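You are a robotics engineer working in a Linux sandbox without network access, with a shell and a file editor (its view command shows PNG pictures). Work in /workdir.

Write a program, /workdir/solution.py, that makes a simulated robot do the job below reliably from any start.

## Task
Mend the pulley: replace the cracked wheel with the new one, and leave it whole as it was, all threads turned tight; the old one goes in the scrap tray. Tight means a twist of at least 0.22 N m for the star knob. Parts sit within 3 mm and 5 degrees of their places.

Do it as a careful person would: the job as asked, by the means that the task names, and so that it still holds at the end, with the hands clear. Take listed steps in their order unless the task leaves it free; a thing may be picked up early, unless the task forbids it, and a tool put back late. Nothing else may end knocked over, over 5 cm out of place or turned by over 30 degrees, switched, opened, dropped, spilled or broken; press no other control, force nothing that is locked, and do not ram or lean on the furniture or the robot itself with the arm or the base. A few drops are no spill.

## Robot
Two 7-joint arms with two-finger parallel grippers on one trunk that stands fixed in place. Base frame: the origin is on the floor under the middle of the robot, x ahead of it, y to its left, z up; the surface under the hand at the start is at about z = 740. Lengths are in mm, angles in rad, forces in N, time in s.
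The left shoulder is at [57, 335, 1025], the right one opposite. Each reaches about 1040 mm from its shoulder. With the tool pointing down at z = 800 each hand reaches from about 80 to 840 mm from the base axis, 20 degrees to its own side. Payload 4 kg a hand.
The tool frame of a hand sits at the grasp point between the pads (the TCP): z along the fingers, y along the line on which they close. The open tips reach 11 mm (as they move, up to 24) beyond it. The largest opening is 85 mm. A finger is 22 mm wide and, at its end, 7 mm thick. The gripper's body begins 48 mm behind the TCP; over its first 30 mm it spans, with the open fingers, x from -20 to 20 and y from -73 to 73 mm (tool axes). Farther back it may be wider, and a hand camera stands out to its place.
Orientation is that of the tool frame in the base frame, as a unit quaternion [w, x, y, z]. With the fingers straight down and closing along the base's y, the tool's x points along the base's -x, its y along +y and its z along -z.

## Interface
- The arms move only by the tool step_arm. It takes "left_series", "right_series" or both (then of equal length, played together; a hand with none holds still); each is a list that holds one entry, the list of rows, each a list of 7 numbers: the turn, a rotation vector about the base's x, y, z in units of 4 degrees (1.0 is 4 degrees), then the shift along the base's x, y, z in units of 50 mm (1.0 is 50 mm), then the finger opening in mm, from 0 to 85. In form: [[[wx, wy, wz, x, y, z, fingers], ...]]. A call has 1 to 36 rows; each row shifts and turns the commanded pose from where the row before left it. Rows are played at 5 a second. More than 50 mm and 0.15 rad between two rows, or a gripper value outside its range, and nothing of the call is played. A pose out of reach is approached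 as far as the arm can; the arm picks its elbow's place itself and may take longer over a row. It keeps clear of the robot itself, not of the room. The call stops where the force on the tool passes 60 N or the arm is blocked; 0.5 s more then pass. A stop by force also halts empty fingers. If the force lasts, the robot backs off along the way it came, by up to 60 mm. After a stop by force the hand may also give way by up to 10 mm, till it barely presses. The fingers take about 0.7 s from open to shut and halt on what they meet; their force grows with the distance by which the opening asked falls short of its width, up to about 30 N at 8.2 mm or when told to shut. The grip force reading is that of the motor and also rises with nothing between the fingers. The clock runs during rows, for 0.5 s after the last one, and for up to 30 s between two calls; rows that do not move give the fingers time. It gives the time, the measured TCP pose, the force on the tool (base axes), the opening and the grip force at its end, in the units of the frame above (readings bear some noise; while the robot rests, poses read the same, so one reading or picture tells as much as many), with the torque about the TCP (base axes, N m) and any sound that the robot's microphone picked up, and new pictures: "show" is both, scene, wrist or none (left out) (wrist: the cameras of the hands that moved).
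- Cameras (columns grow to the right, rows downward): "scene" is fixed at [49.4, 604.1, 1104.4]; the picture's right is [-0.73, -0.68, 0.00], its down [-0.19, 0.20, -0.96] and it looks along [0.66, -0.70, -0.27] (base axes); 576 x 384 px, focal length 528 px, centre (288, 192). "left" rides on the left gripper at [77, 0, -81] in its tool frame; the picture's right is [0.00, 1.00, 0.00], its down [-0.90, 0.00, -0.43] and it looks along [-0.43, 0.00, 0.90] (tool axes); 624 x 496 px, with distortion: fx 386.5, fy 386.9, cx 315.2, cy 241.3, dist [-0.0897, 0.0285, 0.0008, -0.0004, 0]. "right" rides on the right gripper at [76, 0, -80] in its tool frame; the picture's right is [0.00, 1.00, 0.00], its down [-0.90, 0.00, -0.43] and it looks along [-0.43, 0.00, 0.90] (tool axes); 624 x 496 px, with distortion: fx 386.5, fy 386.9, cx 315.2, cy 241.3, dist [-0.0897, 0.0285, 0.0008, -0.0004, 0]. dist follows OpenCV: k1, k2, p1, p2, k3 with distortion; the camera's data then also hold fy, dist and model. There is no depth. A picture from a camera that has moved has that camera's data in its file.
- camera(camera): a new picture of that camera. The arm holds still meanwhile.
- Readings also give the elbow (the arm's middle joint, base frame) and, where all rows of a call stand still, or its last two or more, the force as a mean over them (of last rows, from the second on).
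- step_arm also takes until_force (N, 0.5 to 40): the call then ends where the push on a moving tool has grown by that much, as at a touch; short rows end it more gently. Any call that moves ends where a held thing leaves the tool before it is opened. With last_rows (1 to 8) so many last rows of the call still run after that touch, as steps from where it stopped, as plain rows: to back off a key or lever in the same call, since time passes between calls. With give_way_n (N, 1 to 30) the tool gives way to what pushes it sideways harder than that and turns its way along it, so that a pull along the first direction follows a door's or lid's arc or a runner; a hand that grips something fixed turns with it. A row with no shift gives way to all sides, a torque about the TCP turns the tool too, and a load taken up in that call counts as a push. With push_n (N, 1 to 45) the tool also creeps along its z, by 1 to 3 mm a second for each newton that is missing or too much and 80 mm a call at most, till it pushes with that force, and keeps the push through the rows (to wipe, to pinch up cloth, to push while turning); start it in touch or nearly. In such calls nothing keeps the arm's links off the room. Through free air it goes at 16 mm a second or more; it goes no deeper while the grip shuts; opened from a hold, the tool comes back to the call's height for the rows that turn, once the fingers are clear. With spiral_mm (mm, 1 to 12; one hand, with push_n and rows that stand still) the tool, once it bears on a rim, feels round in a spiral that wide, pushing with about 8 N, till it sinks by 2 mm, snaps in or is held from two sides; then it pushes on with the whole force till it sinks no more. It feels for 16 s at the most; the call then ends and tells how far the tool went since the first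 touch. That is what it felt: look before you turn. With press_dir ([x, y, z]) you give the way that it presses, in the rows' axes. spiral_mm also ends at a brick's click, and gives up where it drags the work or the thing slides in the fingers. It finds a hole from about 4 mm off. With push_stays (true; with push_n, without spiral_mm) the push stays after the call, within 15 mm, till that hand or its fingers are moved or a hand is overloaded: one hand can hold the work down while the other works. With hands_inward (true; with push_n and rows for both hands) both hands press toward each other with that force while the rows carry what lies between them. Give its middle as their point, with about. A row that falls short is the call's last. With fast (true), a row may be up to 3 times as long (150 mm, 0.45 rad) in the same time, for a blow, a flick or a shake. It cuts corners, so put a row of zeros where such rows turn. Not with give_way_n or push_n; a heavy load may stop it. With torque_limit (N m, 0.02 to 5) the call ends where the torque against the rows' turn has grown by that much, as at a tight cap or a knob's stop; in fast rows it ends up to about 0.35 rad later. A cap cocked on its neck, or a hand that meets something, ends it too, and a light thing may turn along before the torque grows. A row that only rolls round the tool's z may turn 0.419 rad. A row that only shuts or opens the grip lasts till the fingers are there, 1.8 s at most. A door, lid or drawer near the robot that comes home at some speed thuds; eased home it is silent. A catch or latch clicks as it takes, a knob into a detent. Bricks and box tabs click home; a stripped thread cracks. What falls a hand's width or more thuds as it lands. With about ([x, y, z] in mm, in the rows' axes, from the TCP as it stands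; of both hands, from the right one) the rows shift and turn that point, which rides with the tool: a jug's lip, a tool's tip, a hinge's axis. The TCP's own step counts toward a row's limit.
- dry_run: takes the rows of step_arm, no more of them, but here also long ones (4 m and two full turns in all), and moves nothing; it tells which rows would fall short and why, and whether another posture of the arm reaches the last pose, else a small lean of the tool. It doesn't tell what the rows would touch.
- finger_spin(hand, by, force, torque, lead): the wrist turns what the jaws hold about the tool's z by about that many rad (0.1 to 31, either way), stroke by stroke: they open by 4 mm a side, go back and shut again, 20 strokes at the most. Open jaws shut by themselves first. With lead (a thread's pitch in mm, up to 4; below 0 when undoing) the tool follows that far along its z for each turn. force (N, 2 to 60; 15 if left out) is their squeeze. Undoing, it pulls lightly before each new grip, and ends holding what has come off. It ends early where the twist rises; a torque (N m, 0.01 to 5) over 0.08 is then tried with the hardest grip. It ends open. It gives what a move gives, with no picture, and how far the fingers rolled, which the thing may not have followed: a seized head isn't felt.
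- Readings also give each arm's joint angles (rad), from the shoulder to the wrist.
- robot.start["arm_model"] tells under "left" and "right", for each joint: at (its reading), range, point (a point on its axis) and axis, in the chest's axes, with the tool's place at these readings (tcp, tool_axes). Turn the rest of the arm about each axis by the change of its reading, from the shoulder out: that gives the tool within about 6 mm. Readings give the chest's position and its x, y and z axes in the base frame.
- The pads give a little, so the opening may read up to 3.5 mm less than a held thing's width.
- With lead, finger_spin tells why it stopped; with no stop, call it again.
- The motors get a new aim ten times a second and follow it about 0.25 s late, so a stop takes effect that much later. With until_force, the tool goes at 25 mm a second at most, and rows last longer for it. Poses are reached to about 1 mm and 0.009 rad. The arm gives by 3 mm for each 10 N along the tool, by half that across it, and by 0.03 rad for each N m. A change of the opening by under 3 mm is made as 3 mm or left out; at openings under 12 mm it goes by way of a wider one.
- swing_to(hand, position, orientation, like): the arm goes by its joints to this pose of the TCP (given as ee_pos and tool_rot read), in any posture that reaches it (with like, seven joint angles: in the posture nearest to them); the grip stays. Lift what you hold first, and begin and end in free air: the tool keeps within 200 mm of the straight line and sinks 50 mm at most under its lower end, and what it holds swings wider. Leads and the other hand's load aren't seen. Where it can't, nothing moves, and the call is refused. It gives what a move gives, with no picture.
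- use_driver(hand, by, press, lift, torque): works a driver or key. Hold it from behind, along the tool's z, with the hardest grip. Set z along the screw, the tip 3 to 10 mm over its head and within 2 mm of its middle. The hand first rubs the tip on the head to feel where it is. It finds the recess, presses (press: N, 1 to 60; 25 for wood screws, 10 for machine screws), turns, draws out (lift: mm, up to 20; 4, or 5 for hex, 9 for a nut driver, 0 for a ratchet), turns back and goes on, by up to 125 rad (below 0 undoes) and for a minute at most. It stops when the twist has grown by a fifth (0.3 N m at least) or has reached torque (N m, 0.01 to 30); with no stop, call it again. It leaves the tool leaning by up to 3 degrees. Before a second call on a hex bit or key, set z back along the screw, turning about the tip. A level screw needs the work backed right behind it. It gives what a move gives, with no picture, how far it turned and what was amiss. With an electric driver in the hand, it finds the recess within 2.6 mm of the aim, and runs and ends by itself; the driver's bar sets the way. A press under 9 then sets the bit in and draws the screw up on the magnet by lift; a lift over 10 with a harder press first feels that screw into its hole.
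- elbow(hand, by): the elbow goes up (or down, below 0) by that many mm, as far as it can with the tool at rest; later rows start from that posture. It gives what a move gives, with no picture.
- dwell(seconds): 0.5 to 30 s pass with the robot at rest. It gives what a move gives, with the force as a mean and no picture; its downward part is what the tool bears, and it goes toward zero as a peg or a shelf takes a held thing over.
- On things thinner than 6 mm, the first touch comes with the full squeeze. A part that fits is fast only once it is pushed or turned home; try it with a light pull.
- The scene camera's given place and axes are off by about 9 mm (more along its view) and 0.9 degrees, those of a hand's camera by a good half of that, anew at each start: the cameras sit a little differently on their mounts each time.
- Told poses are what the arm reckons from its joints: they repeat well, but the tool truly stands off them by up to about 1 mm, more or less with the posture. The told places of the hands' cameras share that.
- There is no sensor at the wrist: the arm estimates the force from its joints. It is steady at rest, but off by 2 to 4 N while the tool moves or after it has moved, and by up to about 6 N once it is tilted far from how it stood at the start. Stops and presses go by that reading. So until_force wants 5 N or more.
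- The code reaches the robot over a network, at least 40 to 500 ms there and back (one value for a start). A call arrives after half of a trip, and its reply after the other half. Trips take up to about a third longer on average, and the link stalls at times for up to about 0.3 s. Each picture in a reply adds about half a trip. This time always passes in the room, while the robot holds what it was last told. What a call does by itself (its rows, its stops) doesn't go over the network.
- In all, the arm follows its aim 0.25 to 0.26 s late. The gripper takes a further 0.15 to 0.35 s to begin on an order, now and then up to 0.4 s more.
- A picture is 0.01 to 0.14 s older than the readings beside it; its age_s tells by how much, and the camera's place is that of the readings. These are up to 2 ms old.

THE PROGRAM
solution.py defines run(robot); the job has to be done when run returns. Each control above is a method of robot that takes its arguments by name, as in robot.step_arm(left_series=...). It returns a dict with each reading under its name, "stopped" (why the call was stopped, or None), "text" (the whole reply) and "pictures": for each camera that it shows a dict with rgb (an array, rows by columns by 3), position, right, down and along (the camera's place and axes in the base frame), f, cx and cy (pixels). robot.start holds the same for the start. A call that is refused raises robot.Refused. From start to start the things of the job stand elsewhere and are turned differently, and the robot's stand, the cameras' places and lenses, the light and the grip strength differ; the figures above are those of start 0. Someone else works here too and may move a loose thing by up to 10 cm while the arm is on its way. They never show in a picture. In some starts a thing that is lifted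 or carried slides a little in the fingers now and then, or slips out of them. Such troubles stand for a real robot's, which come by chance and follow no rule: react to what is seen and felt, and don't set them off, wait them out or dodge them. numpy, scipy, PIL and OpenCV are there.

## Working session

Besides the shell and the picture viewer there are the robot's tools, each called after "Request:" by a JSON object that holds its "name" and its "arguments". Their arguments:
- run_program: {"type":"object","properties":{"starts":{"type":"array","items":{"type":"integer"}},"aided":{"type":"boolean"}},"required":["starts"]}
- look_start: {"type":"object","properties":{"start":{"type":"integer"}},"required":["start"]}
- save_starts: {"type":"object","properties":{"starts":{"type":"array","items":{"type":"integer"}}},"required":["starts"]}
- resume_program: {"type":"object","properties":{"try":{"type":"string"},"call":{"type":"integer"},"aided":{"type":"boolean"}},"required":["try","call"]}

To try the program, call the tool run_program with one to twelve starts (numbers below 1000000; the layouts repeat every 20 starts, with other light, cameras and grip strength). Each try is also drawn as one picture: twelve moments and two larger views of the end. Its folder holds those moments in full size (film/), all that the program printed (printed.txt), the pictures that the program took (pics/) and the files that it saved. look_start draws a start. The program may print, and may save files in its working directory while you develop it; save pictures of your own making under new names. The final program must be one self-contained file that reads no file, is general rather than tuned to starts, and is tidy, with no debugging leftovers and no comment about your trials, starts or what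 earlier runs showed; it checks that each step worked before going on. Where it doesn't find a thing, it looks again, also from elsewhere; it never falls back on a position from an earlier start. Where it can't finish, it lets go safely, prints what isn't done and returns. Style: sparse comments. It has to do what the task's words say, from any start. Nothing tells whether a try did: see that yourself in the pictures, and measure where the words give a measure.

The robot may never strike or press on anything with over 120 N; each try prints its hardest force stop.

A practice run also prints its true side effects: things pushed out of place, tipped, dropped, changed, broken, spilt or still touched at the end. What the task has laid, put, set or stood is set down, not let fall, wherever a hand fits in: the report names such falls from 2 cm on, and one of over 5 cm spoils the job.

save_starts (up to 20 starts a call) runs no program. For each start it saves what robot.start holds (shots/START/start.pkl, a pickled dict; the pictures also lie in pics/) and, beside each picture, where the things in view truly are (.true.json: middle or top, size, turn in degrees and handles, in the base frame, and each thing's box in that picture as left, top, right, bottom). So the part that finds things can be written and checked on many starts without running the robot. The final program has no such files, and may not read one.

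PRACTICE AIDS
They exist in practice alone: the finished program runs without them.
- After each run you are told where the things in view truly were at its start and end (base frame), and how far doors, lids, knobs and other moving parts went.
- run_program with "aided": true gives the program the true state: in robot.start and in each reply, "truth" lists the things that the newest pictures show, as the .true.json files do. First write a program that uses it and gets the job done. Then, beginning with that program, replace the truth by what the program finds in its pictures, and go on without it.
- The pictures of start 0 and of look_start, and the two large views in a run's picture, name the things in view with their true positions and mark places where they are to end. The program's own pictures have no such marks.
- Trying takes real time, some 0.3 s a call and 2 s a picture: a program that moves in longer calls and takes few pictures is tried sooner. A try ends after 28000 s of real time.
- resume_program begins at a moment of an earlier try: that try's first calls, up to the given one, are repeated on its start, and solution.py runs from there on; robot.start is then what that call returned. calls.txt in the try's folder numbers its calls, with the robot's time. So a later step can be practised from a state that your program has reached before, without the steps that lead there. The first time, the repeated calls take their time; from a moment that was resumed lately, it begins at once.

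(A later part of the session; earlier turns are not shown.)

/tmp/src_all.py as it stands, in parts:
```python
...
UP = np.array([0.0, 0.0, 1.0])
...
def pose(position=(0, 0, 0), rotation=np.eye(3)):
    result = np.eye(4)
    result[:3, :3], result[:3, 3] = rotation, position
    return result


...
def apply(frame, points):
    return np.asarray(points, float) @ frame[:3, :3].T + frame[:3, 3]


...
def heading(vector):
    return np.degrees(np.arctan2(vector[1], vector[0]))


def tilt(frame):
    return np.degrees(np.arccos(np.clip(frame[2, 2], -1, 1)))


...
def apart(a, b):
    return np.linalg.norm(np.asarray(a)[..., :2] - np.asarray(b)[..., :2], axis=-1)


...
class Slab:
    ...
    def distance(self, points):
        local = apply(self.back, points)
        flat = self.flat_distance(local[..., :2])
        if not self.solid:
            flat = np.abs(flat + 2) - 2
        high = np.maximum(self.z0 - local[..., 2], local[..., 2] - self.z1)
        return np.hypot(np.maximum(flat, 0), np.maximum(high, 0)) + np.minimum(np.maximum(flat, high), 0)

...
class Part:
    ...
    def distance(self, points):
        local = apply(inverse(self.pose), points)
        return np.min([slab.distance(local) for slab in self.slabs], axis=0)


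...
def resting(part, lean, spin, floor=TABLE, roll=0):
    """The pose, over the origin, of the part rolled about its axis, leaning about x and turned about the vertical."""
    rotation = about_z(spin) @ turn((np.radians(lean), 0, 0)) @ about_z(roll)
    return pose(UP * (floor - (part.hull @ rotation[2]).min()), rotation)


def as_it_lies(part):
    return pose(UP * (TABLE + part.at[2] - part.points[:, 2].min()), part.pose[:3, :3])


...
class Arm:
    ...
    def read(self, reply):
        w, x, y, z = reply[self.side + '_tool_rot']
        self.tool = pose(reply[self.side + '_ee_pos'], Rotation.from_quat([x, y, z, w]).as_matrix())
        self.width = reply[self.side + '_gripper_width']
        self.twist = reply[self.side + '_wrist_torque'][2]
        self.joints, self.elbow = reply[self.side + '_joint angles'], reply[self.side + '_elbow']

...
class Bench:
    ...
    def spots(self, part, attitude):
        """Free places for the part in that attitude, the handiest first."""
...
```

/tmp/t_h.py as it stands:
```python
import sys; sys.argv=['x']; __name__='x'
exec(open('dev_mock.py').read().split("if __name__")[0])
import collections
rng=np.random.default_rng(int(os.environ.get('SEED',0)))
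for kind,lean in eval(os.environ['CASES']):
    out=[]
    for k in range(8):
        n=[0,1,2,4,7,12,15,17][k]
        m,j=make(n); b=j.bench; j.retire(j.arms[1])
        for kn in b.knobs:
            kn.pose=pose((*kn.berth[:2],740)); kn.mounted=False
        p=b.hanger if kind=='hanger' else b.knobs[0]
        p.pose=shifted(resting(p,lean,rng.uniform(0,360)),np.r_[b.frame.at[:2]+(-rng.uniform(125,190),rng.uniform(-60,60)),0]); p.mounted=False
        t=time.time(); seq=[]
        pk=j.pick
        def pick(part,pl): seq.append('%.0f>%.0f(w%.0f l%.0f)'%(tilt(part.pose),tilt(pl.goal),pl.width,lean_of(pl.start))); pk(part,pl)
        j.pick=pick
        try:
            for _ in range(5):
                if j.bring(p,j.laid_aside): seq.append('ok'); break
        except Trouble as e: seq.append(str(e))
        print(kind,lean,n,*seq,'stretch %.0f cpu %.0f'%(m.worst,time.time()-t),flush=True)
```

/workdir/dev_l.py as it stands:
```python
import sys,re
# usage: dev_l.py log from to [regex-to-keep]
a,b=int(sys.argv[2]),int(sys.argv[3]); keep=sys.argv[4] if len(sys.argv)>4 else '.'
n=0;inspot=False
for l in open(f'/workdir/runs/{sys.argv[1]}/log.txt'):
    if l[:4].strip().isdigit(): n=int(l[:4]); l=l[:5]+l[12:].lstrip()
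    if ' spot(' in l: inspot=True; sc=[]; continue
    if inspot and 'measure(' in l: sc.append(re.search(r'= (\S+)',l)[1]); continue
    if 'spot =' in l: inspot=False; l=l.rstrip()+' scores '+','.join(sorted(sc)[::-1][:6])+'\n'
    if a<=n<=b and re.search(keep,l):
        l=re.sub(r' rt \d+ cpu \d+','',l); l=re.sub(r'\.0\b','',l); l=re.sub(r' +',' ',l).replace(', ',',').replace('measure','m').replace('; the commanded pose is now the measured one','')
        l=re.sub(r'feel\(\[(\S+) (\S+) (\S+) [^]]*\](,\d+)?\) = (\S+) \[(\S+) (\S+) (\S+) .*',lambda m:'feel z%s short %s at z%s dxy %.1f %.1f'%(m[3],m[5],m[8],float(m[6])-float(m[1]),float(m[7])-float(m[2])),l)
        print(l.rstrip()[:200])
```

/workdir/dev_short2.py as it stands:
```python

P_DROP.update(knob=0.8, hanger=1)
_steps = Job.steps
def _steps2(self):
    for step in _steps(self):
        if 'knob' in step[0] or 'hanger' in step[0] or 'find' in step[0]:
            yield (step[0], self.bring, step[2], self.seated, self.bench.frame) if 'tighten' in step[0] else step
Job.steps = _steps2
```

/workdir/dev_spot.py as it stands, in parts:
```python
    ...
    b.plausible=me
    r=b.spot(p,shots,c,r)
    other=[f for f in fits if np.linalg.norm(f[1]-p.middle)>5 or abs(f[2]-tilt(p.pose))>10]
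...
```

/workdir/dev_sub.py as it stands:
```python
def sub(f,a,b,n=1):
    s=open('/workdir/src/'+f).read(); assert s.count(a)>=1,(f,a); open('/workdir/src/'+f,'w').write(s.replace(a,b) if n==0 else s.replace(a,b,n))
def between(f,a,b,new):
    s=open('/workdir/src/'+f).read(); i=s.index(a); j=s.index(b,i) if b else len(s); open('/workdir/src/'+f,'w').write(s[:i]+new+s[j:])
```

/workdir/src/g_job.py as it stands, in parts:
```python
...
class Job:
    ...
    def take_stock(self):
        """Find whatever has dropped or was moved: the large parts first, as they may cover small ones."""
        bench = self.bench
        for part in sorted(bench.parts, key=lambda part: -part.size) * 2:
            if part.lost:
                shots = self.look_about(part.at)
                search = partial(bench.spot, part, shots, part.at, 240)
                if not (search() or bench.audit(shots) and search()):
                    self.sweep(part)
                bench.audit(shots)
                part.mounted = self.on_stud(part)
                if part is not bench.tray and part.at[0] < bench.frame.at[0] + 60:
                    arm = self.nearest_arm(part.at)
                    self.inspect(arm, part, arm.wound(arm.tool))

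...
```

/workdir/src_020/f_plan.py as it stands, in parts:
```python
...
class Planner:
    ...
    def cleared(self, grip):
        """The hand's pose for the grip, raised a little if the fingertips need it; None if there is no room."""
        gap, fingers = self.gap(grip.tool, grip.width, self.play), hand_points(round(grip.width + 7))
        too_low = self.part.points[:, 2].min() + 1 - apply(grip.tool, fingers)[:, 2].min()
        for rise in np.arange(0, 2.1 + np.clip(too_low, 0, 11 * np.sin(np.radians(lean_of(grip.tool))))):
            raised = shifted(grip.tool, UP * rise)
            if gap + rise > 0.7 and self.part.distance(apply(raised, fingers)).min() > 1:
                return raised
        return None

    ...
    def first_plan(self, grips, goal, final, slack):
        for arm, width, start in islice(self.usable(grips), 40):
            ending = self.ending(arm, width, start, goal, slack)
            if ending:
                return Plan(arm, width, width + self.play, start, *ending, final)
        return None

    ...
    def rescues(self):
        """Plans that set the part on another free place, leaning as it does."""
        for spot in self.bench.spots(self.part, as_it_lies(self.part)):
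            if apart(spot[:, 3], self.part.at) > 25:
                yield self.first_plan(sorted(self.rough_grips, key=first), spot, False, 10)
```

Request:
{"name": "run_program", "arguments": {"starts": [97,100,101,102,107,109,112,115], "aided": true}}

```text
start 97: the program ran to its end; ended at 1295 s after 645 calls; force stops 0; side effects: none; picture: runs/023_start97/film.png
truly, at the start (base frame, mm): side plate middle [695.0, 40.0, 796.0], turned -90.0 degrees; hanger middle [695.0, 40.0, 824.0], turned -90.0 degrees; wheel middle [695.0, 98.0, 764.0], turned -90.0 degrees; spacer middle [695.0, 98.0, 798.0], turned -90.0 degrees; wheel middle [691.0, 290.0, 756.0], turned -6.0 degrees; spacer middle [695.0, -18.0, 798.0], turned -90.0 degrees; star knob middle [695.0, 98.0, 819.0], turned -90.0 degrees; star knob middle [695.0, -18.0, 819.0], turned -90.0 degrees; cracked wheel middle [695.0, -18.0, 764.0], turned -90.0 degrees; scrap tray top [690.0, -250.0, 744.0], turned -90.0 degrees; scrap tray middle [690.0, -250.0, 757.0], turned -90.0 degrees
truly, at the end (base frame, mm): side plate middle [695.0, 40.0, 796.0], turned -90.0 degrees; hanger middle [636.0, 29.0, 757.0], turned -105.0 degrees; wheel middle [694.0, 98.0, 764.0], turned -81.0 degrees; spacer middle [695.0, 98.0, 798.0], turned -89.0 degrees; wheel middle [691.0, 290.0, 756.0], turned -6.0 degrees; spacer middle [695.0, -18.0, 798.0], turned -89.0 degrees; star knob middle [620.0, 219.0, 752.0], turned -83.0 degrees; star knob middle [620.0, -140.0, 752.0], turned -25.0 degrees; cracked wheel middle [696.0, -18.0, 764.0], turned -87.0 degrees; locking comb middle [610.0, 495.0, 763.0], turned 0.0 degrees; scrap tray middle [690.0, -250.0, 757.0], turned -90.0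 degrees
ing again: something is in the way of the fingers.
Stopped: too many attempts failed. Not done: take off the hanger; put on the hanger; put on and tighten a star knob; put on and tighten a star knob.

start 100: the program ran to its end; ended at 2028 s after 717 calls; force stops 0; side effects: none; picture: runs/023_start100/film.png
truly, at the start (base frame, mm): side plate middle [645.0, 90.0, 796.0], turned -90.0 degrees; hanger middle [645.0, 90.0, 824.0], turned -90.0 degrees; wheel middle [645.0, 148.0, 764.0], turned -90.0 degrees; spacer middle [645.0, 148.0, 798.0], turned -90.0 degrees; wheel middle [643.0, 301.0, 756.0], turned -154.0 degrees; spacer middle [645.0, 32.0, 798.0], turned -90.0 degrees; star knob middle [645.0, 148.0, 819.0], turned -90.0 degrees; star knob middle [645.0, 32.0, 819.0], turned -90.0 degrees; cracked wheel middle [645.0, 32.0, 764.0], turned -90.0 degrees; scrap tray top [640.0, -200.0, 744.0], turned -90.0 degrees; scrap tray middle [640.0, -200.0, 757.0], turned -90.0 degrees; pulley frame middle [645.0, 90.0, 780.0], turned -90.0 degrees; locking comb middle [560.0, 545.0, 763.0], turned 0.0 degrees
truly, at the end (base frame, mm): side plate middle [646.0, 89.0, 796.0], turned -90.0 degrees; hanger middle [609.0, 89.0, 761.0], turned -90.0 degrees; wheel middle [645.0, 148.0, 764.0], turned -89.0 degrees; spacer middle [645.0, 147.0, 798.0], turned -90.0 degrees; wheel middle [643.0, 301.0, 756.0], turned -154.0 degrees; spacer middle [646.0, 31.0, 798.0], turned -90.0 degrees; star knob middle [560.0, 259.0, 752.0], turned -94.0 degrees; star knob middle [570.0, -86.0, 752.0], turned -107.0 degrees; cracked wheel middle [646.0, 31.0, 764.0], turned -90.0 degrees; locking comb middle [560.0, 545.0, 763.0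], turned 0.0 degrees; scrap tray middle [640.0, -200.0, 757.0], turned -90.0 degrees
was.
Trying again: the hanger is not where it was.
Stopped: too many attempts failed. Not done: take off the hanger; put on the hanger; put on and tighten a star knob; put on and tighten a star knob.

start 101: the program ran to its end; ended at 794 s after 424 calls; force stops 0; side effects: none; picture: runs/023_start101/film.png
truly, at the start (base frame, mm): side plate middle [695.0, 140.0, 796.0], turned -90.0 degrees; hanger middle [695.0, 140.0, 824.0], turned -90.0 degrees; wheel middle [695.0, 198.0, 764.0], turned -90.0 degrees; spacer middle [695.0, 198.0, 798.0], turned -90.0 degrees; wheel middle [755.0, 422.0, 756.0], turned 42.0 degrees; star knob middle [695.0, 198.0, 819.0], turned -90.0 degrees; star knob middle [695.0, 82.0, 819.0], turned -90.0 degrees; cracked wheel middle [695.0, 82.0, 764.0], turned -90.0 degrees; scrap tray top [690.0, -150.0, 744.0], turned -90.0 degrees; scrap tray middle [690.0, -150.0, 757.0], turned -90.0 degrees; pulley frame middle [695.0, 140.0, 780.0], turned -90.0 degrees; locking comb middle [610.0, 595.0, 763.0], turned 0.0 degrees
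truly, at the end (base frame, mm): side plate middle [695.0, 141.0, 796.0], turned -90.0 degrees; hanger middle [695.0, 140.0, 824.0], turned -90.0 degrees; wheel middle [695.0, 199.0, 764.0], turned -90.0 degrees; wheel middle [755.0, 422.0, 756.0], turned 42.0 degrees; star knob middle [695.0, 199.0, 828.0], turned -82.0 degrees; star knob middle [695.0, 83.0, 828.0], turned -164.0 degrees; cracked wheel middle [696.0, 83.0, 764.0], turned -89.0 degrees; scrap tray top [690.0, -150.0, 744.0], turned -90.0 degrees; locking comb middle [610.0, 595.0, 763.0], turned 0.0 degrees
Trying again: the star knob slipped out of the fingers.
Trying again: the hanger slipped out of the fingers.

start 102: the program ran to its end; ended at 886 s after 440 calls; force stops 0; side effects: none; picture: runs/023_start102/film.png
truly, at the start (base frame, mm): side plate middle [545.0, 40.0, 796.0], turned -90.0 degrees; hanger middle [545.0, 40.0, 824.0], turned -90.0 degrees; wheel middle [545.0, 98.0, 764.0], turned -90.0 degrees; spacer middle [545.0, 98.0, 798.0], turned -90.0 degrees; wheel middle [616.0, 339.0, 756.0], turned -117.0 degrees; spacer middle [545.0, -18.0, 798.0], turned -90.0 degrees; star knob middle [545.0, 98.0, 819.0], turned -90.0 degrees; star knob middle [545.0, -18.0, 819.0], turned -90.0 degrees; cracked wheel middle [545.0, -18.0, 764.0], turned -90.0 degrees; scrap tray top [540.0, -250.0, 744.0], turned -90.0 degrees; pulley frame middle [545.0, 40.0, 780.0], turned -90.0 degrees; locking comb middle [460.0, 495.0, 763.0], turned 0.0 degrees; scrap tray middle [540.0, -250.0, 757.0], turned -90.0 degrees; leaflet middle [818.0, -6.0, 873.0], turned -77.0 degrees
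truly, at the end (base frame, mm): side plate middle [544.0, 39.0, 796.0], turned -90.0 degrees; hanger middle [544.0, 39.0, 824.0], turned -90.0 degrees; wheel middle [545.0, 97.0, 764.0], turned -90.0 degrees; wheel middle [616.0, 339.0, 756.0], turned -117.0 degrees; star knob middle [544.0, 97.0, 828.0], turned -103.0 degrees; star knob middle [545.0, -19.0, 828.0], turned -87.0 degrees; cracked wheel middle [545.0, -19.0, 764.0], turned -90.0 degrees; scrap tray top [540.0, -250.0, 744.0], turned -90.0 degrees; locking comb middle [460.0, 495.0, 763.0], turned 0.0 degrees; scrap tray middle [540.0, -250.0, 757.0], turned -90.0 degrees; pulley frame middle [545.0, 39.0, 780.0], turned -90.0 degrees
Trying again: the star knob slipped out of the fingers.
Trying again: the hanger slipped out of the fingers.
Trying again: the hanger slipped out of the fingers.

start 107: the program ran to its end; ended at 1162 s after 595 calls; force stops 0; side effects: none; picture: runs/023_start107/film.png
truly, at the start (base frame, mm): side plate middle [595.0, -10.0, 796.0], turned -90.0 degrees; hanger middle [595.0, -10.0, 824.0], turned -90.0 degrees; wheel middle [595.0, 48.0, 764.0], turned -90.0 degrees; spacer middle [595.0, 48.0, 798.0], turned -90.0 degrees; wheel middle [552.0, 210.0, 756.0], turned -144.0 degrees; spacer middle [595.0, -68.0, 798.0], turned -90.0 degrees; star knob middle [595.0, 48.0, 819.0], turned -90.0 degrees; star knob middle [595.0, -68.0, 819.0], turned -90.0 degrees; cracked wheel middle [595.0, -68.0, 764.0], turned -90.0 degrees; scrap tray top [590.0, -300.0, 744.0], turned -90.0 degrees; locking comb middle [510.0, 445.0, 763.0], turned 0.0 degrees; pulley frame middle [595.0, -10.0, 780.0], turned -90.0 degrees; scrap tray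 middle [590.0, -300.0, 757.0], turned -90.0 degrees; leaflet middle [849.0, 76.0, 873.0], turned -93.0 degrees
truly, at the end (base frame, mm): side plate middle [595.0, -10.0, 796.0], turned -90.0 degrees; hanger middle [595.0, -10.0, 824.0], turned -90.0 degrees; wheel middle [595.0, 48.0, 764.0], turned -90.0 degrees; spacer middle [596.0, 48.0, 798.0], turned -90.0 degrees; wheel middle [552.0, 210.0, 756.0], turned -144.0 degrees; spacer middle [596.0, -68.0, 798.0], turned -87.0 degrees; star knob middle [596.0, 48.0, 828.0], turned -78.0 degrees; star knob middle [595.0, -68.0, 828.0], turned -159.0 degrees; cracked wheel middle [595.0, -68.0, 764.0], turned -91.0 degrees; locking comb middle [510.0, 445.0, 763.0], turned 0.0 degrees; scrap tray middle [590.0, -300.0, 757.0], turned -90.0 degrees
rs.
Trying again: the hanger slipped out of the fingers.
Trying again: the fingers did not close on the part.
Trying again: the hanger slipped out of the fingers.
Trying again: the place is not free.

start 109: the program ran to its end; ended at 1501 s after 779 calls; force stops 0; side effects: none; picture: runs/023_start109/film.png
truly, at the start (base frame, mm): side plate middle [595.0, 40.0, 796.0], turned -90.0 degrees; hanger middle [595.0, 40.0, 824.0], turned -90.0 degrees; wheel middle [595.0, 98.0, 764.0], turned -90.0 degrees; spacer middle [595.0, 98.0, 798.0], turned -90.0 degrees; wheel middle [671.0, 305.0, 756.0], turned -81.0 degrees; spacer middle [595.0, -18.0, 798.0], turned -90.0 degrees; star knob middle [595.0, 98.0, 819.0], turned -90.0 degrees; star knob middle [595.0, -18.0, 819.0], turned -90.0 degrees; cracked wheel middle [595.0, -18.0, 764.0], turned -90.0 degrees; scrap tray top [590.0, -250.0, 744.0], turned -90.0 degrees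; scrap tray middle [590.0, -250.0, 757.0], turned -90.0 degrees; pulley frame middle [595.0, 40.0, 780.0], turned -90.0 degrees; locking comb middle [510.0, 495.0, 763.0], turned 0.0 degrees
truly, at the end (base frame, mm): side plate middle [596.0, 40.0, 796.0], turned -90.0 degrees; hanger middle [596.0, 40.0, 824.0], turned -90.0 degrees; wheel middle [596.0, 98.0, 764.0], turned -90.0 degrees; wheel middle [671.0, 305.0, 756.0], turned -81.0 degrees; spacer middle [596.0, -18.0, 798.0], turned -90.0 degrees; star knob middle [595.0, 98.0, 828.0], turned -86.0 degrees; star knob middle [596.0, -18.0, 828.0], turned -93.0 degrees; cracked wheel middle [596.0, -18.0, 764.0], turned -90.0 degrees; scrap tray top [590.0, -250.0, 744.0], turned -90.0 degrees; locking comb middle [510.0, 495.0, 763.0], turned 0.0 degrees; scrap tray middle [590.0, -250.0, 757.0], turned -90.0 degrees
here.
Trying again: the hanger slipped out of the fingers.
Trying again: the hanger is stuck.
Trying again: the hanger slipped out of the fingers.
Trying again: the hanger slipped out of the fingers.

start 112: the program ran to its end; ended at 2410 s after 822 calls; force stops 0; side effects: none; picture: runs/023_start112/film.png
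truly, at the start (base frame, mm): side plate middle [645.0, 40.0, 796.0], turned -90.0 degrees; hanger middle [645.0, 40.0, 824.0], turned -90.0 degrees; wheel middle [645.0, 98.0, 764.0], turned -90.0 degrees; spacer middle [645.0, 98.0, 798.0], turned -90.0 degrees; wheel middle [576.0, 327.0, 756.0], turned -179.0 degrees; spacer middle [645.0, -18.0, 798.0], turned -90.0 degrees; star knob middle [645.0, 98.0, 819.0], turned -90.0 degrees; star knob middle [645.0, -18.0, 819.0], turned -90.0 degrees; cracked wheel middle [645.0, -18.0, 764.0], turned -90.0 degrees; scrap tray top [640.0, -250.0, 744.0], turned -90.0 degrees; scrap tray middle [640.0, -250.0, 757.0], turned -90.0 degrees; pulley frame middle [645.0, 40.0, 780.0], turned -90.0 degrees
truly, at the end (base frame, mm): side plate middle [645.0, 40.0, 796.0], turned -89.0 degrees; wheel middle [645.0, 98.0, 764.0], turned -89.0 degrees; wheel middle [576.0, 327.0, 756.0], turned -179.0 degrees; star knob middle [571.0, 200.0, 752.0], turned -84.0 degrees; star knob middle [571.0, -135.0, 752.0], turned -101.0 degrees; scrap tray top [640.0, -250.0, 744.0], turned -90.0 degrees; locking comb middle [560.0, 495.0, 763.0], turned 0.0 degrees; scrap tray middle [640.0, -250.0, 757.0], turned -90.0 degrees
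was.
Trying again: the hanger is not where it was.
Stopped: too many attempts failed. Not done: take off the hanger; put on the hanger; put on and tighten a star knob; put on and tighten a star knob.

start 115: the program ran to its end; ended at 1227 s after 535 calls; force stops 0; side effects: none; picture: runs/023_start115/film.png
truly, at the start (base frame, mm): side plate middle [695.0, -10.0, 796.0], turned -90.0 degrees; hanger middle [695.0, -10.0, 824.0], turned -90.0 degrees; wheel middle [695.0, 48.0, 764.0], turned -90.0 degrees; spacer middle [695.0, 48.0, 798.0], turned -90.0 degrees; wheel middle [758.0, 176.0, 756.0], turned 172.0 degrees; star knob middle [695.0, 48.0, 819.0], turned -90.0 degrees; star knob middle [695.0, -68.0, 819.0], turned -90.0 degrees; cracked wheel middle [695.0, -68.0, 764.0], turned -90.0 degrees; scrap tray top [690.0, -300.0, 744.0], turned -90.0 degrees; scrap tray middle [690.0, -300.0, 757.0], turned -90.0 degrees; pulley frame middle [695.0, -10.0, 780.0], turned -90.0 degrees
truly, at the end (base frame, mm): side plate middle [696.0, -9.0, 796.0], turned -90.0 degrees; hanger middle [696.0, -9.0, 824.0], turned -90.0 degrees; wheel middle [696.0, 49.0, 764.0], turned -90.0 degrees; wheel middle [758.0, 176.0, 756.0], turned 172.0 degrees; spacer middle [696.0, -67.0, 798.0], turned -90.0 degrees; star knob middle [695.0, 49.0, 828.0], turned -95.0 degrees; cracked wheel middle [696.0, -67.0, 764.0], turned -89.0 degrees; locking comb middle [610.0, 445.0, 763.0], turned 0.0 degrees; scrap tray middle [690.0, -300.0, 757.0], turned -90.0 degrees
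Trying again: the star knob slipped out of the fingers.
Trying again: the star knob slipped out of the fingers.
Trying again: the hanger slipped out of the fingers.
```

```bash
cd /workdir && cp solution_020.py solution.py; python3 dev_drops.py 'knob|hanger' 023 | cut -c1-200 | head -40
```

```text
23:100 109 star knob 0 12 off tool [ -0. -74. 858.] -> True (([0,-58,828.]),'0')
23:100 272 hanger 2 12 off tool [-54.  -0. 847.] -> True (([-58,-1,761.]),'155')
23:101 122 star knob 0 11 off tool [ -1. -73. 859.] -> True (([0,-58,828.]),'0')
23:101 286 hanger 2 12 off tool [-54.   1. 847.] -> True (([-77,-4,750.]),'106')
23:102 183 star knob 0 12 off tool [  1.  74. 857.] -> True (([1,57,828.]),'0')
23:102 274 hanger 2 12 off tool [-54.   0. 848.] -> True (([-79,4,761.]),'0')
23:102 306 hanger natural off tool [-164.    1.  819.] -> True (([-139,4,761.]),'0')
23:107 110 star knob 0 12 off tool [ -0. -74. 861.] -> True (([0,-58,828.]),'0')
23:107 254 star knob 0 13 off tool [  0.  75. 862.] -> True (([0,57,828.]),'0')
23:107 345 hanger 2 12 off tool [-54.  -0. 848.] -> True (([-99,0,750.]),'106')
23:107 422 hanger natural off tool [-104.   -2.  820.] -> True (([-55,8,761.]),'0')
23:109 107 star knob 0 12 off tool [ -1. -74. 861.] -> True (([0,-59,828.]),'0')
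23:109 250 star knob 0 12 off tool [ -0.  74. 859.] -> True (([-1,57,828.]),'0')
23:109 343 hanger 2 12 off tool [-54.  -0. 848.] -> True (([-96,1,750.]),'106')
23:109 402 hanger natural off tool [-85.   2. 774.] -> True (([-65,8,750.]),'106')
23:109 435 hanger natural off tool [-96.   7. 816.] -> True (([-88,9,750.]),'106')
23:109 490 hanger natural off tool [-83.  10. 775.] -> True (([-65,11,750.]),'106')
23:109 537 hanger natural off tool [-81.  14. 776.] -> True (([-65,7,750.]),'106')
23:109 603 hanger natural off tool [-84.   6. 775.] -> True (([-65,3,750.]),'106')
23:109 633 hanger natural off tool [-83.   3. 776.] -> True (([-65,0,750.]),'106')
23:112 107 star knob 0 12 off tool [  0. -72. 861.] -> True (([0,-57,828.]),'0')
23:112 249 star knob 0 11 off tool [ -1.  76. 860.] -> True (([-1,58,828.]),'0')
23:112 340 hanger 1 12 off tool [-37.   0. 853.] -> True (([-63,18,756.]),'127')
23:115 107 star knob 0 12 off tool [  0. -73. 861.] -> True (([0,-58,828.]),'0')
23:115 304 star knob 0 12 off tool [ -1.  76. 858.] -> True (([0,59,828.]),'0')
23:115 378 hanger 1 12 off tool [-34.   1. 852.] -> True (([-88,-10,750.]),'106')
023:97 183 star knob 0 12 off tool [ -2.  73. 858.] -> True (([-1,58,828.]),'0')
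023:97 273 hanger 1 11 off tool [-39.   0. 851.] -> True (([-62,-6,757.]),'130')
Counter({'hanger': 16, 'star knob': 12})
```

```bash
cd /workdir && for a in "100 272 400" "112 340 440" "97 273 380"; do set -- $a; echo == $1; python3 dev_l.py 023_start$1 $2 $3 'spot =|m\(<hang|Trying|pick|feel|AUDIT' | cut -c1-175 | head -15; done
```

```text
== 100
 272 feel z860.7 short 0 at z860.4 dxy 0.4 0.0
Trying again: the hanger slipped out of the fingers.
 287 spot = True [596.7 89 780.5 h-88.8 t143.7] TRUE [587,89,761] h-88 t155 err [-2.7 -0.3 2.6] scores 0.49,0.49,0.49,0.49,0.48,0.42
 293 spot = True [596.2 88.6 782 h-88.8 t146.1] TRUE [587,89,761] h-88 t155 err [-2.5 -0.7 3.6] scores 0.42,0.41,0.39,0.33,0.32,0.31
 299 pick(<hanger>,plan(left [571.2 88.4 772.7 h1.5 t125.5] w27 -> [505 89 776.6 h89.9 t131] w118 False))
 303 feel z772.7 short 0 at z773.2 dxy -0.7 -0.5
Trying again: the fingers did not close on the part.
 318 AUDIT lost <hanger> (#67,#68,#69,#70) [595.7 89 779.7 h-88.7 t150.5] TRUE [599,89,761] h-89 t155 err [-13.7 -0.3 0.4]
 330 spot = True [609.9 89.3 780.5 h-89.4 t145.5] TRUE [599,89,761] h-89 t155 err [-1. 0.1 2.2] scores 0.53,0.47,0.44,0.44,0.39,0.38
 336 spot = True [609.9 89.6 779.5 h-89.3 t147] TRUE [599,89,761] h-89 t155 err [-0.5 0.4 0.9] scores 0.45,0.45,0.34,0.33,0.33,0.33
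 342 pick(<hanger>,plan(left [584.2 88.9 773.4 h1.1 t127.1] w26 -> [505 89 776.6 h89.9 t131] w118 False))
 348 feel z773.4 short 18.70 at z792.1 dxy -0.8 0.0
Trying again: something is in the way of the fingers.
 362 AUDIT lost <hanger> (#79,#80,#81,#82) [608.9 89.2 779.7 h-89.3 t148.9] TRUE [609,89,761] h-90 t155 err [-10.9 0. 0.7]
 374 spot = False [608.9 89.2 779.7 h-89.3 t148.9] TRUE [609,89,761] h-90 t155 err [-10.9 0. 0.7] scores 0.49,0.44,0.35,0.34,0.34,0.33
== 112
 340 feel z860.7 short 0 at z861.3 dxy -0.1 -0.1
Trying again: the hanger slipped out of the fingers.
 355 spot = True [795.9 102.6 759.2 h-95.6 t119.6] TRUE [582,58,756] h-76 t127 err [195.7 46.4 -7.2] scores 0.42,0.42,0.40,0.40,0.40,0.39
 361 spot = False [795.9 102.6 759.2 h-95.6 t119.6] TRUE [582,58,756] h-76 t127 err [195.7 46.4 -7.2] scores 0.23,0.23,0.22,0.22,0.21,0.21
Trying again: the hanger is not where it was.
 374 spot = False [795.9 102.6 759.2 h-95.6 t119.6] TRUE [582,58,756] h-76 t127 err [195.7 46.4 -7.2] scores 0.48,0.47,0.44,0.44,0.44,0.44
 383 spot = True [784.8 79.7 765.8 h-94.1 t128] TRUE [582,58,756] h-76 t127 err [186.3 23.3 -3.2] scores 0.45,0.43,0.43,0.41,0.39,0.37
 389 spot = False [784.8 79.7 765.8 h-94.1 t128] TRUE [582,58,756] h-76 t127 err [186.3 23.3 -3.2] scores 0.30,0.30,0.21,0.21,0.21,0.20
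Trying again: the hanger is not where it was.
 402 spot = False [784.8 79.7 765.8 h-94.1 t128] TRUE [582,58,756] h-76 t127 err [186.3 23.3 -3.2] scores 0.44,0.44,0.43,0.43,0.43,0.41
 411 spot = True [784 88.9 768 h-85.2 t128.5] TRUE [582,58,756] h-76 t127 err [185.7 32.5 -1. ] scores 0.52,0.51,0.43,0.41,0.38,0.38
 411 AUDIT lost <hanger> (#90,#91,#92,#93) [784 88.9 768 h-85.2 t128.5] TRUE [582,58,756] h-76 t127 err [185.7 32.5 -1. ]
 423 spot = False [784 88.9 768 h-85.2 t128.5] TRUE [582,58,756] h-76 t127 err [185.7 32.5 -1. ] scores 0.46,0.44,0.43,0.43,0.43,0.43
 432 spot = True [789.7 82.4 767 h-87.4 t125.8] TRUE [582,58,756] h-76 t127 err [190.7 25.8 -1.3] scores 0.53,0.47,0.44,0.44,0.44,0.43
 438 spot = False [789.7 82.4 767 h-87.4 t125.8] TRUE [582,58,756] h-76 t127 err [190.7 25.8 -1.3] scores 0.22,0.22,0.19,0.19,0.19,0.19
== 97
 273 feel z860.7 short 0 at z860.4 dxy -0.3 0.1
Trying again: the hanger slipped out of the fingers.
 288 spot = True [647.4 25.9 769.8 h-100.3 t129.7] TRUE [633,34,757] h-100 t130 err [-0.2 -1.3 -0.6] scores 0.60,0.47,0.46,0.46,0.42,0.41
 300 pick(<hanger>,plan(left [618.8 32.1 770.8 h-32.4 t124] w9 -> [517.5 40.9 780.3 h0.5 t149] w33 False))
 304 feel z770.8 short 19.06 at z789.8 dxy -0.7 0.0
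Trying again: something is in the way of the fingers.
 324 pick(<hanger>,plan(left [619.5 31.7 770.9 h-31.7 t124.8] w9 -> [517.5 40.8 780.3 h0.5 t149] w33 False))
 328 feel z770.9 short 20.57 at z791.4 dxy -0.4 -1.7
Trying again: something is in the way of the fingers.
 348 pick(<hanger>,plan(left [619.6 31.9 770.7 h-31.7 t124.7] w9 -> [517.5 40.8 780.3 h0.6 t149] w33 False))
 352 feel z770.7 short 20.20 at z790.9 dxy -0.8 -0.6
Trying again: something is in the way of the fingers.
 372 pick(<hanger>,plan(left [619.6 31.7 770.8 h-31.6 t124.8] w9 -> [517.5 40.8 780.3 h0.5 t149] w33 False))
 376 feel z770.8 short 20.34 at z791.1 dxy -0.5 -0.3
Trying again: something is in the way of the fingers.
```

```bash
cd /workdir && python3 - <<'E'
exec(open('dev_sub.py').read())
sub('f_plan.py',"""            if gap + rise > 0.7 and self.part.distance(apply(raised, fingers)).min() > 1:
""","""            way_down = (self.part.distance(apply(raised, fingers) + UP * above).min() for above in range(0, 30, 6))
            if gap + rise > 0.7 and all(room > 1 for room in way_down):
""")
sub('g_job.py',"partial(bench.spot, part, shots, part.at, 240)","partial(bench.spot, part, shots, part.at, 240 if part.round else 130)")
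E
sed -i 's/r=b.spot(p,shots,c,r)/r=b.spot(p,shots,c,130 if r==240 and not p.round else r)/' dev_spot.py
(CASES="[('hanger',106),('hanger',150),('hanger',130)]" timeout 250 python3 /tmp/t_h.py > /tmp/m1.txt 2>&1 & CASES="[('knob',47),('knob',180),('knob',90)]" timeout 250 python3 /tmp/t_h.py > /tmp/m2.txt 2>&1; wait); cat /tmp/m1.txt /tmp/m2.txt | awk 'NR%2==0' | cut -c1-150; grep -c " ok " /tmp/m1.txt /tmp/m2.txt
(timeout 280 python3 dev_spot.py drops 019_start61 023_start112 > /tmp/m1.txt 2>&1 & timeout 280 python3 dev_spot.py drops 023_start100 023_start97 > /tmp/m2.txt 2>&1; wait); cat /tmp/m1.txt /tmp/m2.txt | grep -v knob | cut -c1-200
```

```text
hanger 106 1 106>20(w40 l58) 20>0(w40 l8) ok stretch 662 cpu 0
hanger 106 4 106>47(w40 l34) 47>0(w40 l35) ok stretch 611 cpu 0
hanger 106 12 106>20(w40 l52) 20>0(w40 l8) ok stretch 701 cpu 0
hanger 106 17 106>20(w40 l58) 20>0(w40 l8) ok stretch 715 cpu 0
hanger 150 1 150>150(w29 l0) 150>150(w28 l0) 150>150(w29 l0) 150>150(w29 l0) 150>150(w29 l0) stretch 695 cpu 11
hanger 150 4 150>150(w28 l0) 150>150(w28 l0) 150>150(w29 l0) 150>150(w29 l0) 150>150(w28 l0) stretch 552 cpu 12
hanger 150 12 150>150(w29 l0) 150>150(w29 l0) 150>150(w28 l0) 150>150(w29 l0) 150>150(w28 l0) stretch 597 cpu 11
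hanger 150 17 150>150(w29 l0) 150>150(w29 l0) 150>150(w29 l0) 150>150(w29 l0) 150>150(w28 l0) stretch 638 cpu 10
hanger 130 1 130>130(w38 l0) 130>130(w61 l0) 130>130(w49 l0) 130>130(w51 l0) 130>130(w61 l0) stretch 612 cpu 9
hanger 130 4 130>130(w61 l0) 130>130(w65 l0) 130>130(w53 l0) 130>130(w62 l0) 130>130(w47 l0) stretch 557 cpu 9
hanger 130 12 130>130(w61 l0) 130>130(w23 l0) 130>130(w49 l0) 130>130(w55 l0) 130>130(w64 l0) stretch 614 cpu 9
hanger 130 17 130>130(w59 l0) 130>130(w56 l0) 130>130(w58 l0) 130>130(w58 l0) 130>130(w49 l0) stretch 661 cpu 9
knob 47 1 47>0(w34 l35) ok stretch 676 cpu 0
knob 47 4 47>0(w34 l23) ok stretch 662 cpu 0
knob 47 12 47>0(w34 l35) ok stretch 649 cpu 0
knob 47 17 47>0(w34 l35) ok stretch 656 cpu 0
knob 180 1 180>90(w34 l54) 90>20(w34 l24) 20>0(w34 l8) ok stretch 711 cpu 2
knob 180 4 180>90(w34 l54) 90>20(w34 l24) 20>0(w34 l8) ok stretch 706 cpu 2
knob 180 12 180>90(w34 l54) 90>20(w34 l24) 20>0(w34 l8) ok stretch 663 cpu 2
knob 180 17 180>90(w34 l54) 90>20(w34 l24) 20>0(w34 l8) ok stretch 677 cpu 2
knob 90 1 90>20(w34 l24) 20>0(w34 l2) ok stretch 689 cpu 1
knob 90 4 90>0(w34 l54) ok stretch 698 cpu 0
knob 90 12 90>0(w34 l54) ok stretch 723 cpu 0
knob 90 17 90>0(w34 l54) ok stretch 676 cpu 0
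/tmp/m1.txt:8
/tmp/m2.txt:24
61 43 hanger True 0.37/0.41 e0 t126/131 | 0.26xn 0.24xn 0.20 16s
112 75 hanger True 0.55/0.59 e0 t127/127 | 0.23n 0.22n 0.22n 11s
100 59 hanger True 0.45/0.49 e4 t144/155 | 0.29 0.28 0.27 17s
97 60 hanger True 0.55/0.60 e1 t130/130 | 0.38 0.35 0.31 15s
```

```bash
cd /workdir && python3 - <<'E'
exec(open('dev_sub.py').read())
between('f_plan.py',"    def rescues(self):","",
'''    def rescues(self):
        """Plans that set the part on another free place, leaning as it does; an overturned hanger on its side."""
        part, ways = self.part, [as_it_lies(self.part)]
        if part.kind == 'hanger' and tilt(part.pose) > 115:
            ways.insert(0, resting(part, 105, heading(self.bench.frame.pose[:, 0])))
        for attitude in ways:
            for spot in self.bench.spots(part, attitude):
                if apart(spot[:, 3], part.at) > 25:
                    yield self.first_plan(sorted(self.rough_grips, key=first), spot, False, 10)


''')
E
(CASES="[('hanger',150)]" timeout 250 python3 /tmp/t_h.py > /tmp/m1.txt 2>&1 & CASES="[('hanger',130)]" timeout 250 python3 /tmp/t_h.py > /tmp/m2.txt 2>&1; wait); cat /tmp/m1.txt /tmp/m2.txt | awk 'NR%3==0' | cut -c1-150; grep -c " ok " /tmp/m1.txt /tmp/m2.txt
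sed -i 's/knob=0.8/knob=0/' dev_short2.py; ./build.sh dev_log.py dev_drop2.py dev_short2.py
```

```text
hanger 150 2 150>150(w29 l0) 150>105(w28 l0) 105>0(w40 l57) ok stretch 610 cpu 12
hanger 150 12 150>150(w29 l0) 150>105(w28 l0) 105>20(w40 l45) 20>0(w40 l8) ok stretch 686 cpu 12
hanger 130 0 130>105(w38 l0) 105>20(w40 l57) 20>0(w40 l8) ok stretch 698 cpu 2
hanger 130 4 130>130(w64 l0) 130>105(w38 l0) 105>20(w40 l45) 20>0(w40 l8) ok stretch 633 cpu 8
hanger 130 15 130>105(w39 l0) 105>0(w40 l57) ok stretch 643 cpu 2
/tmp/m1.txt:4
/tmp/m2.txt:8
1754 solution.py
```

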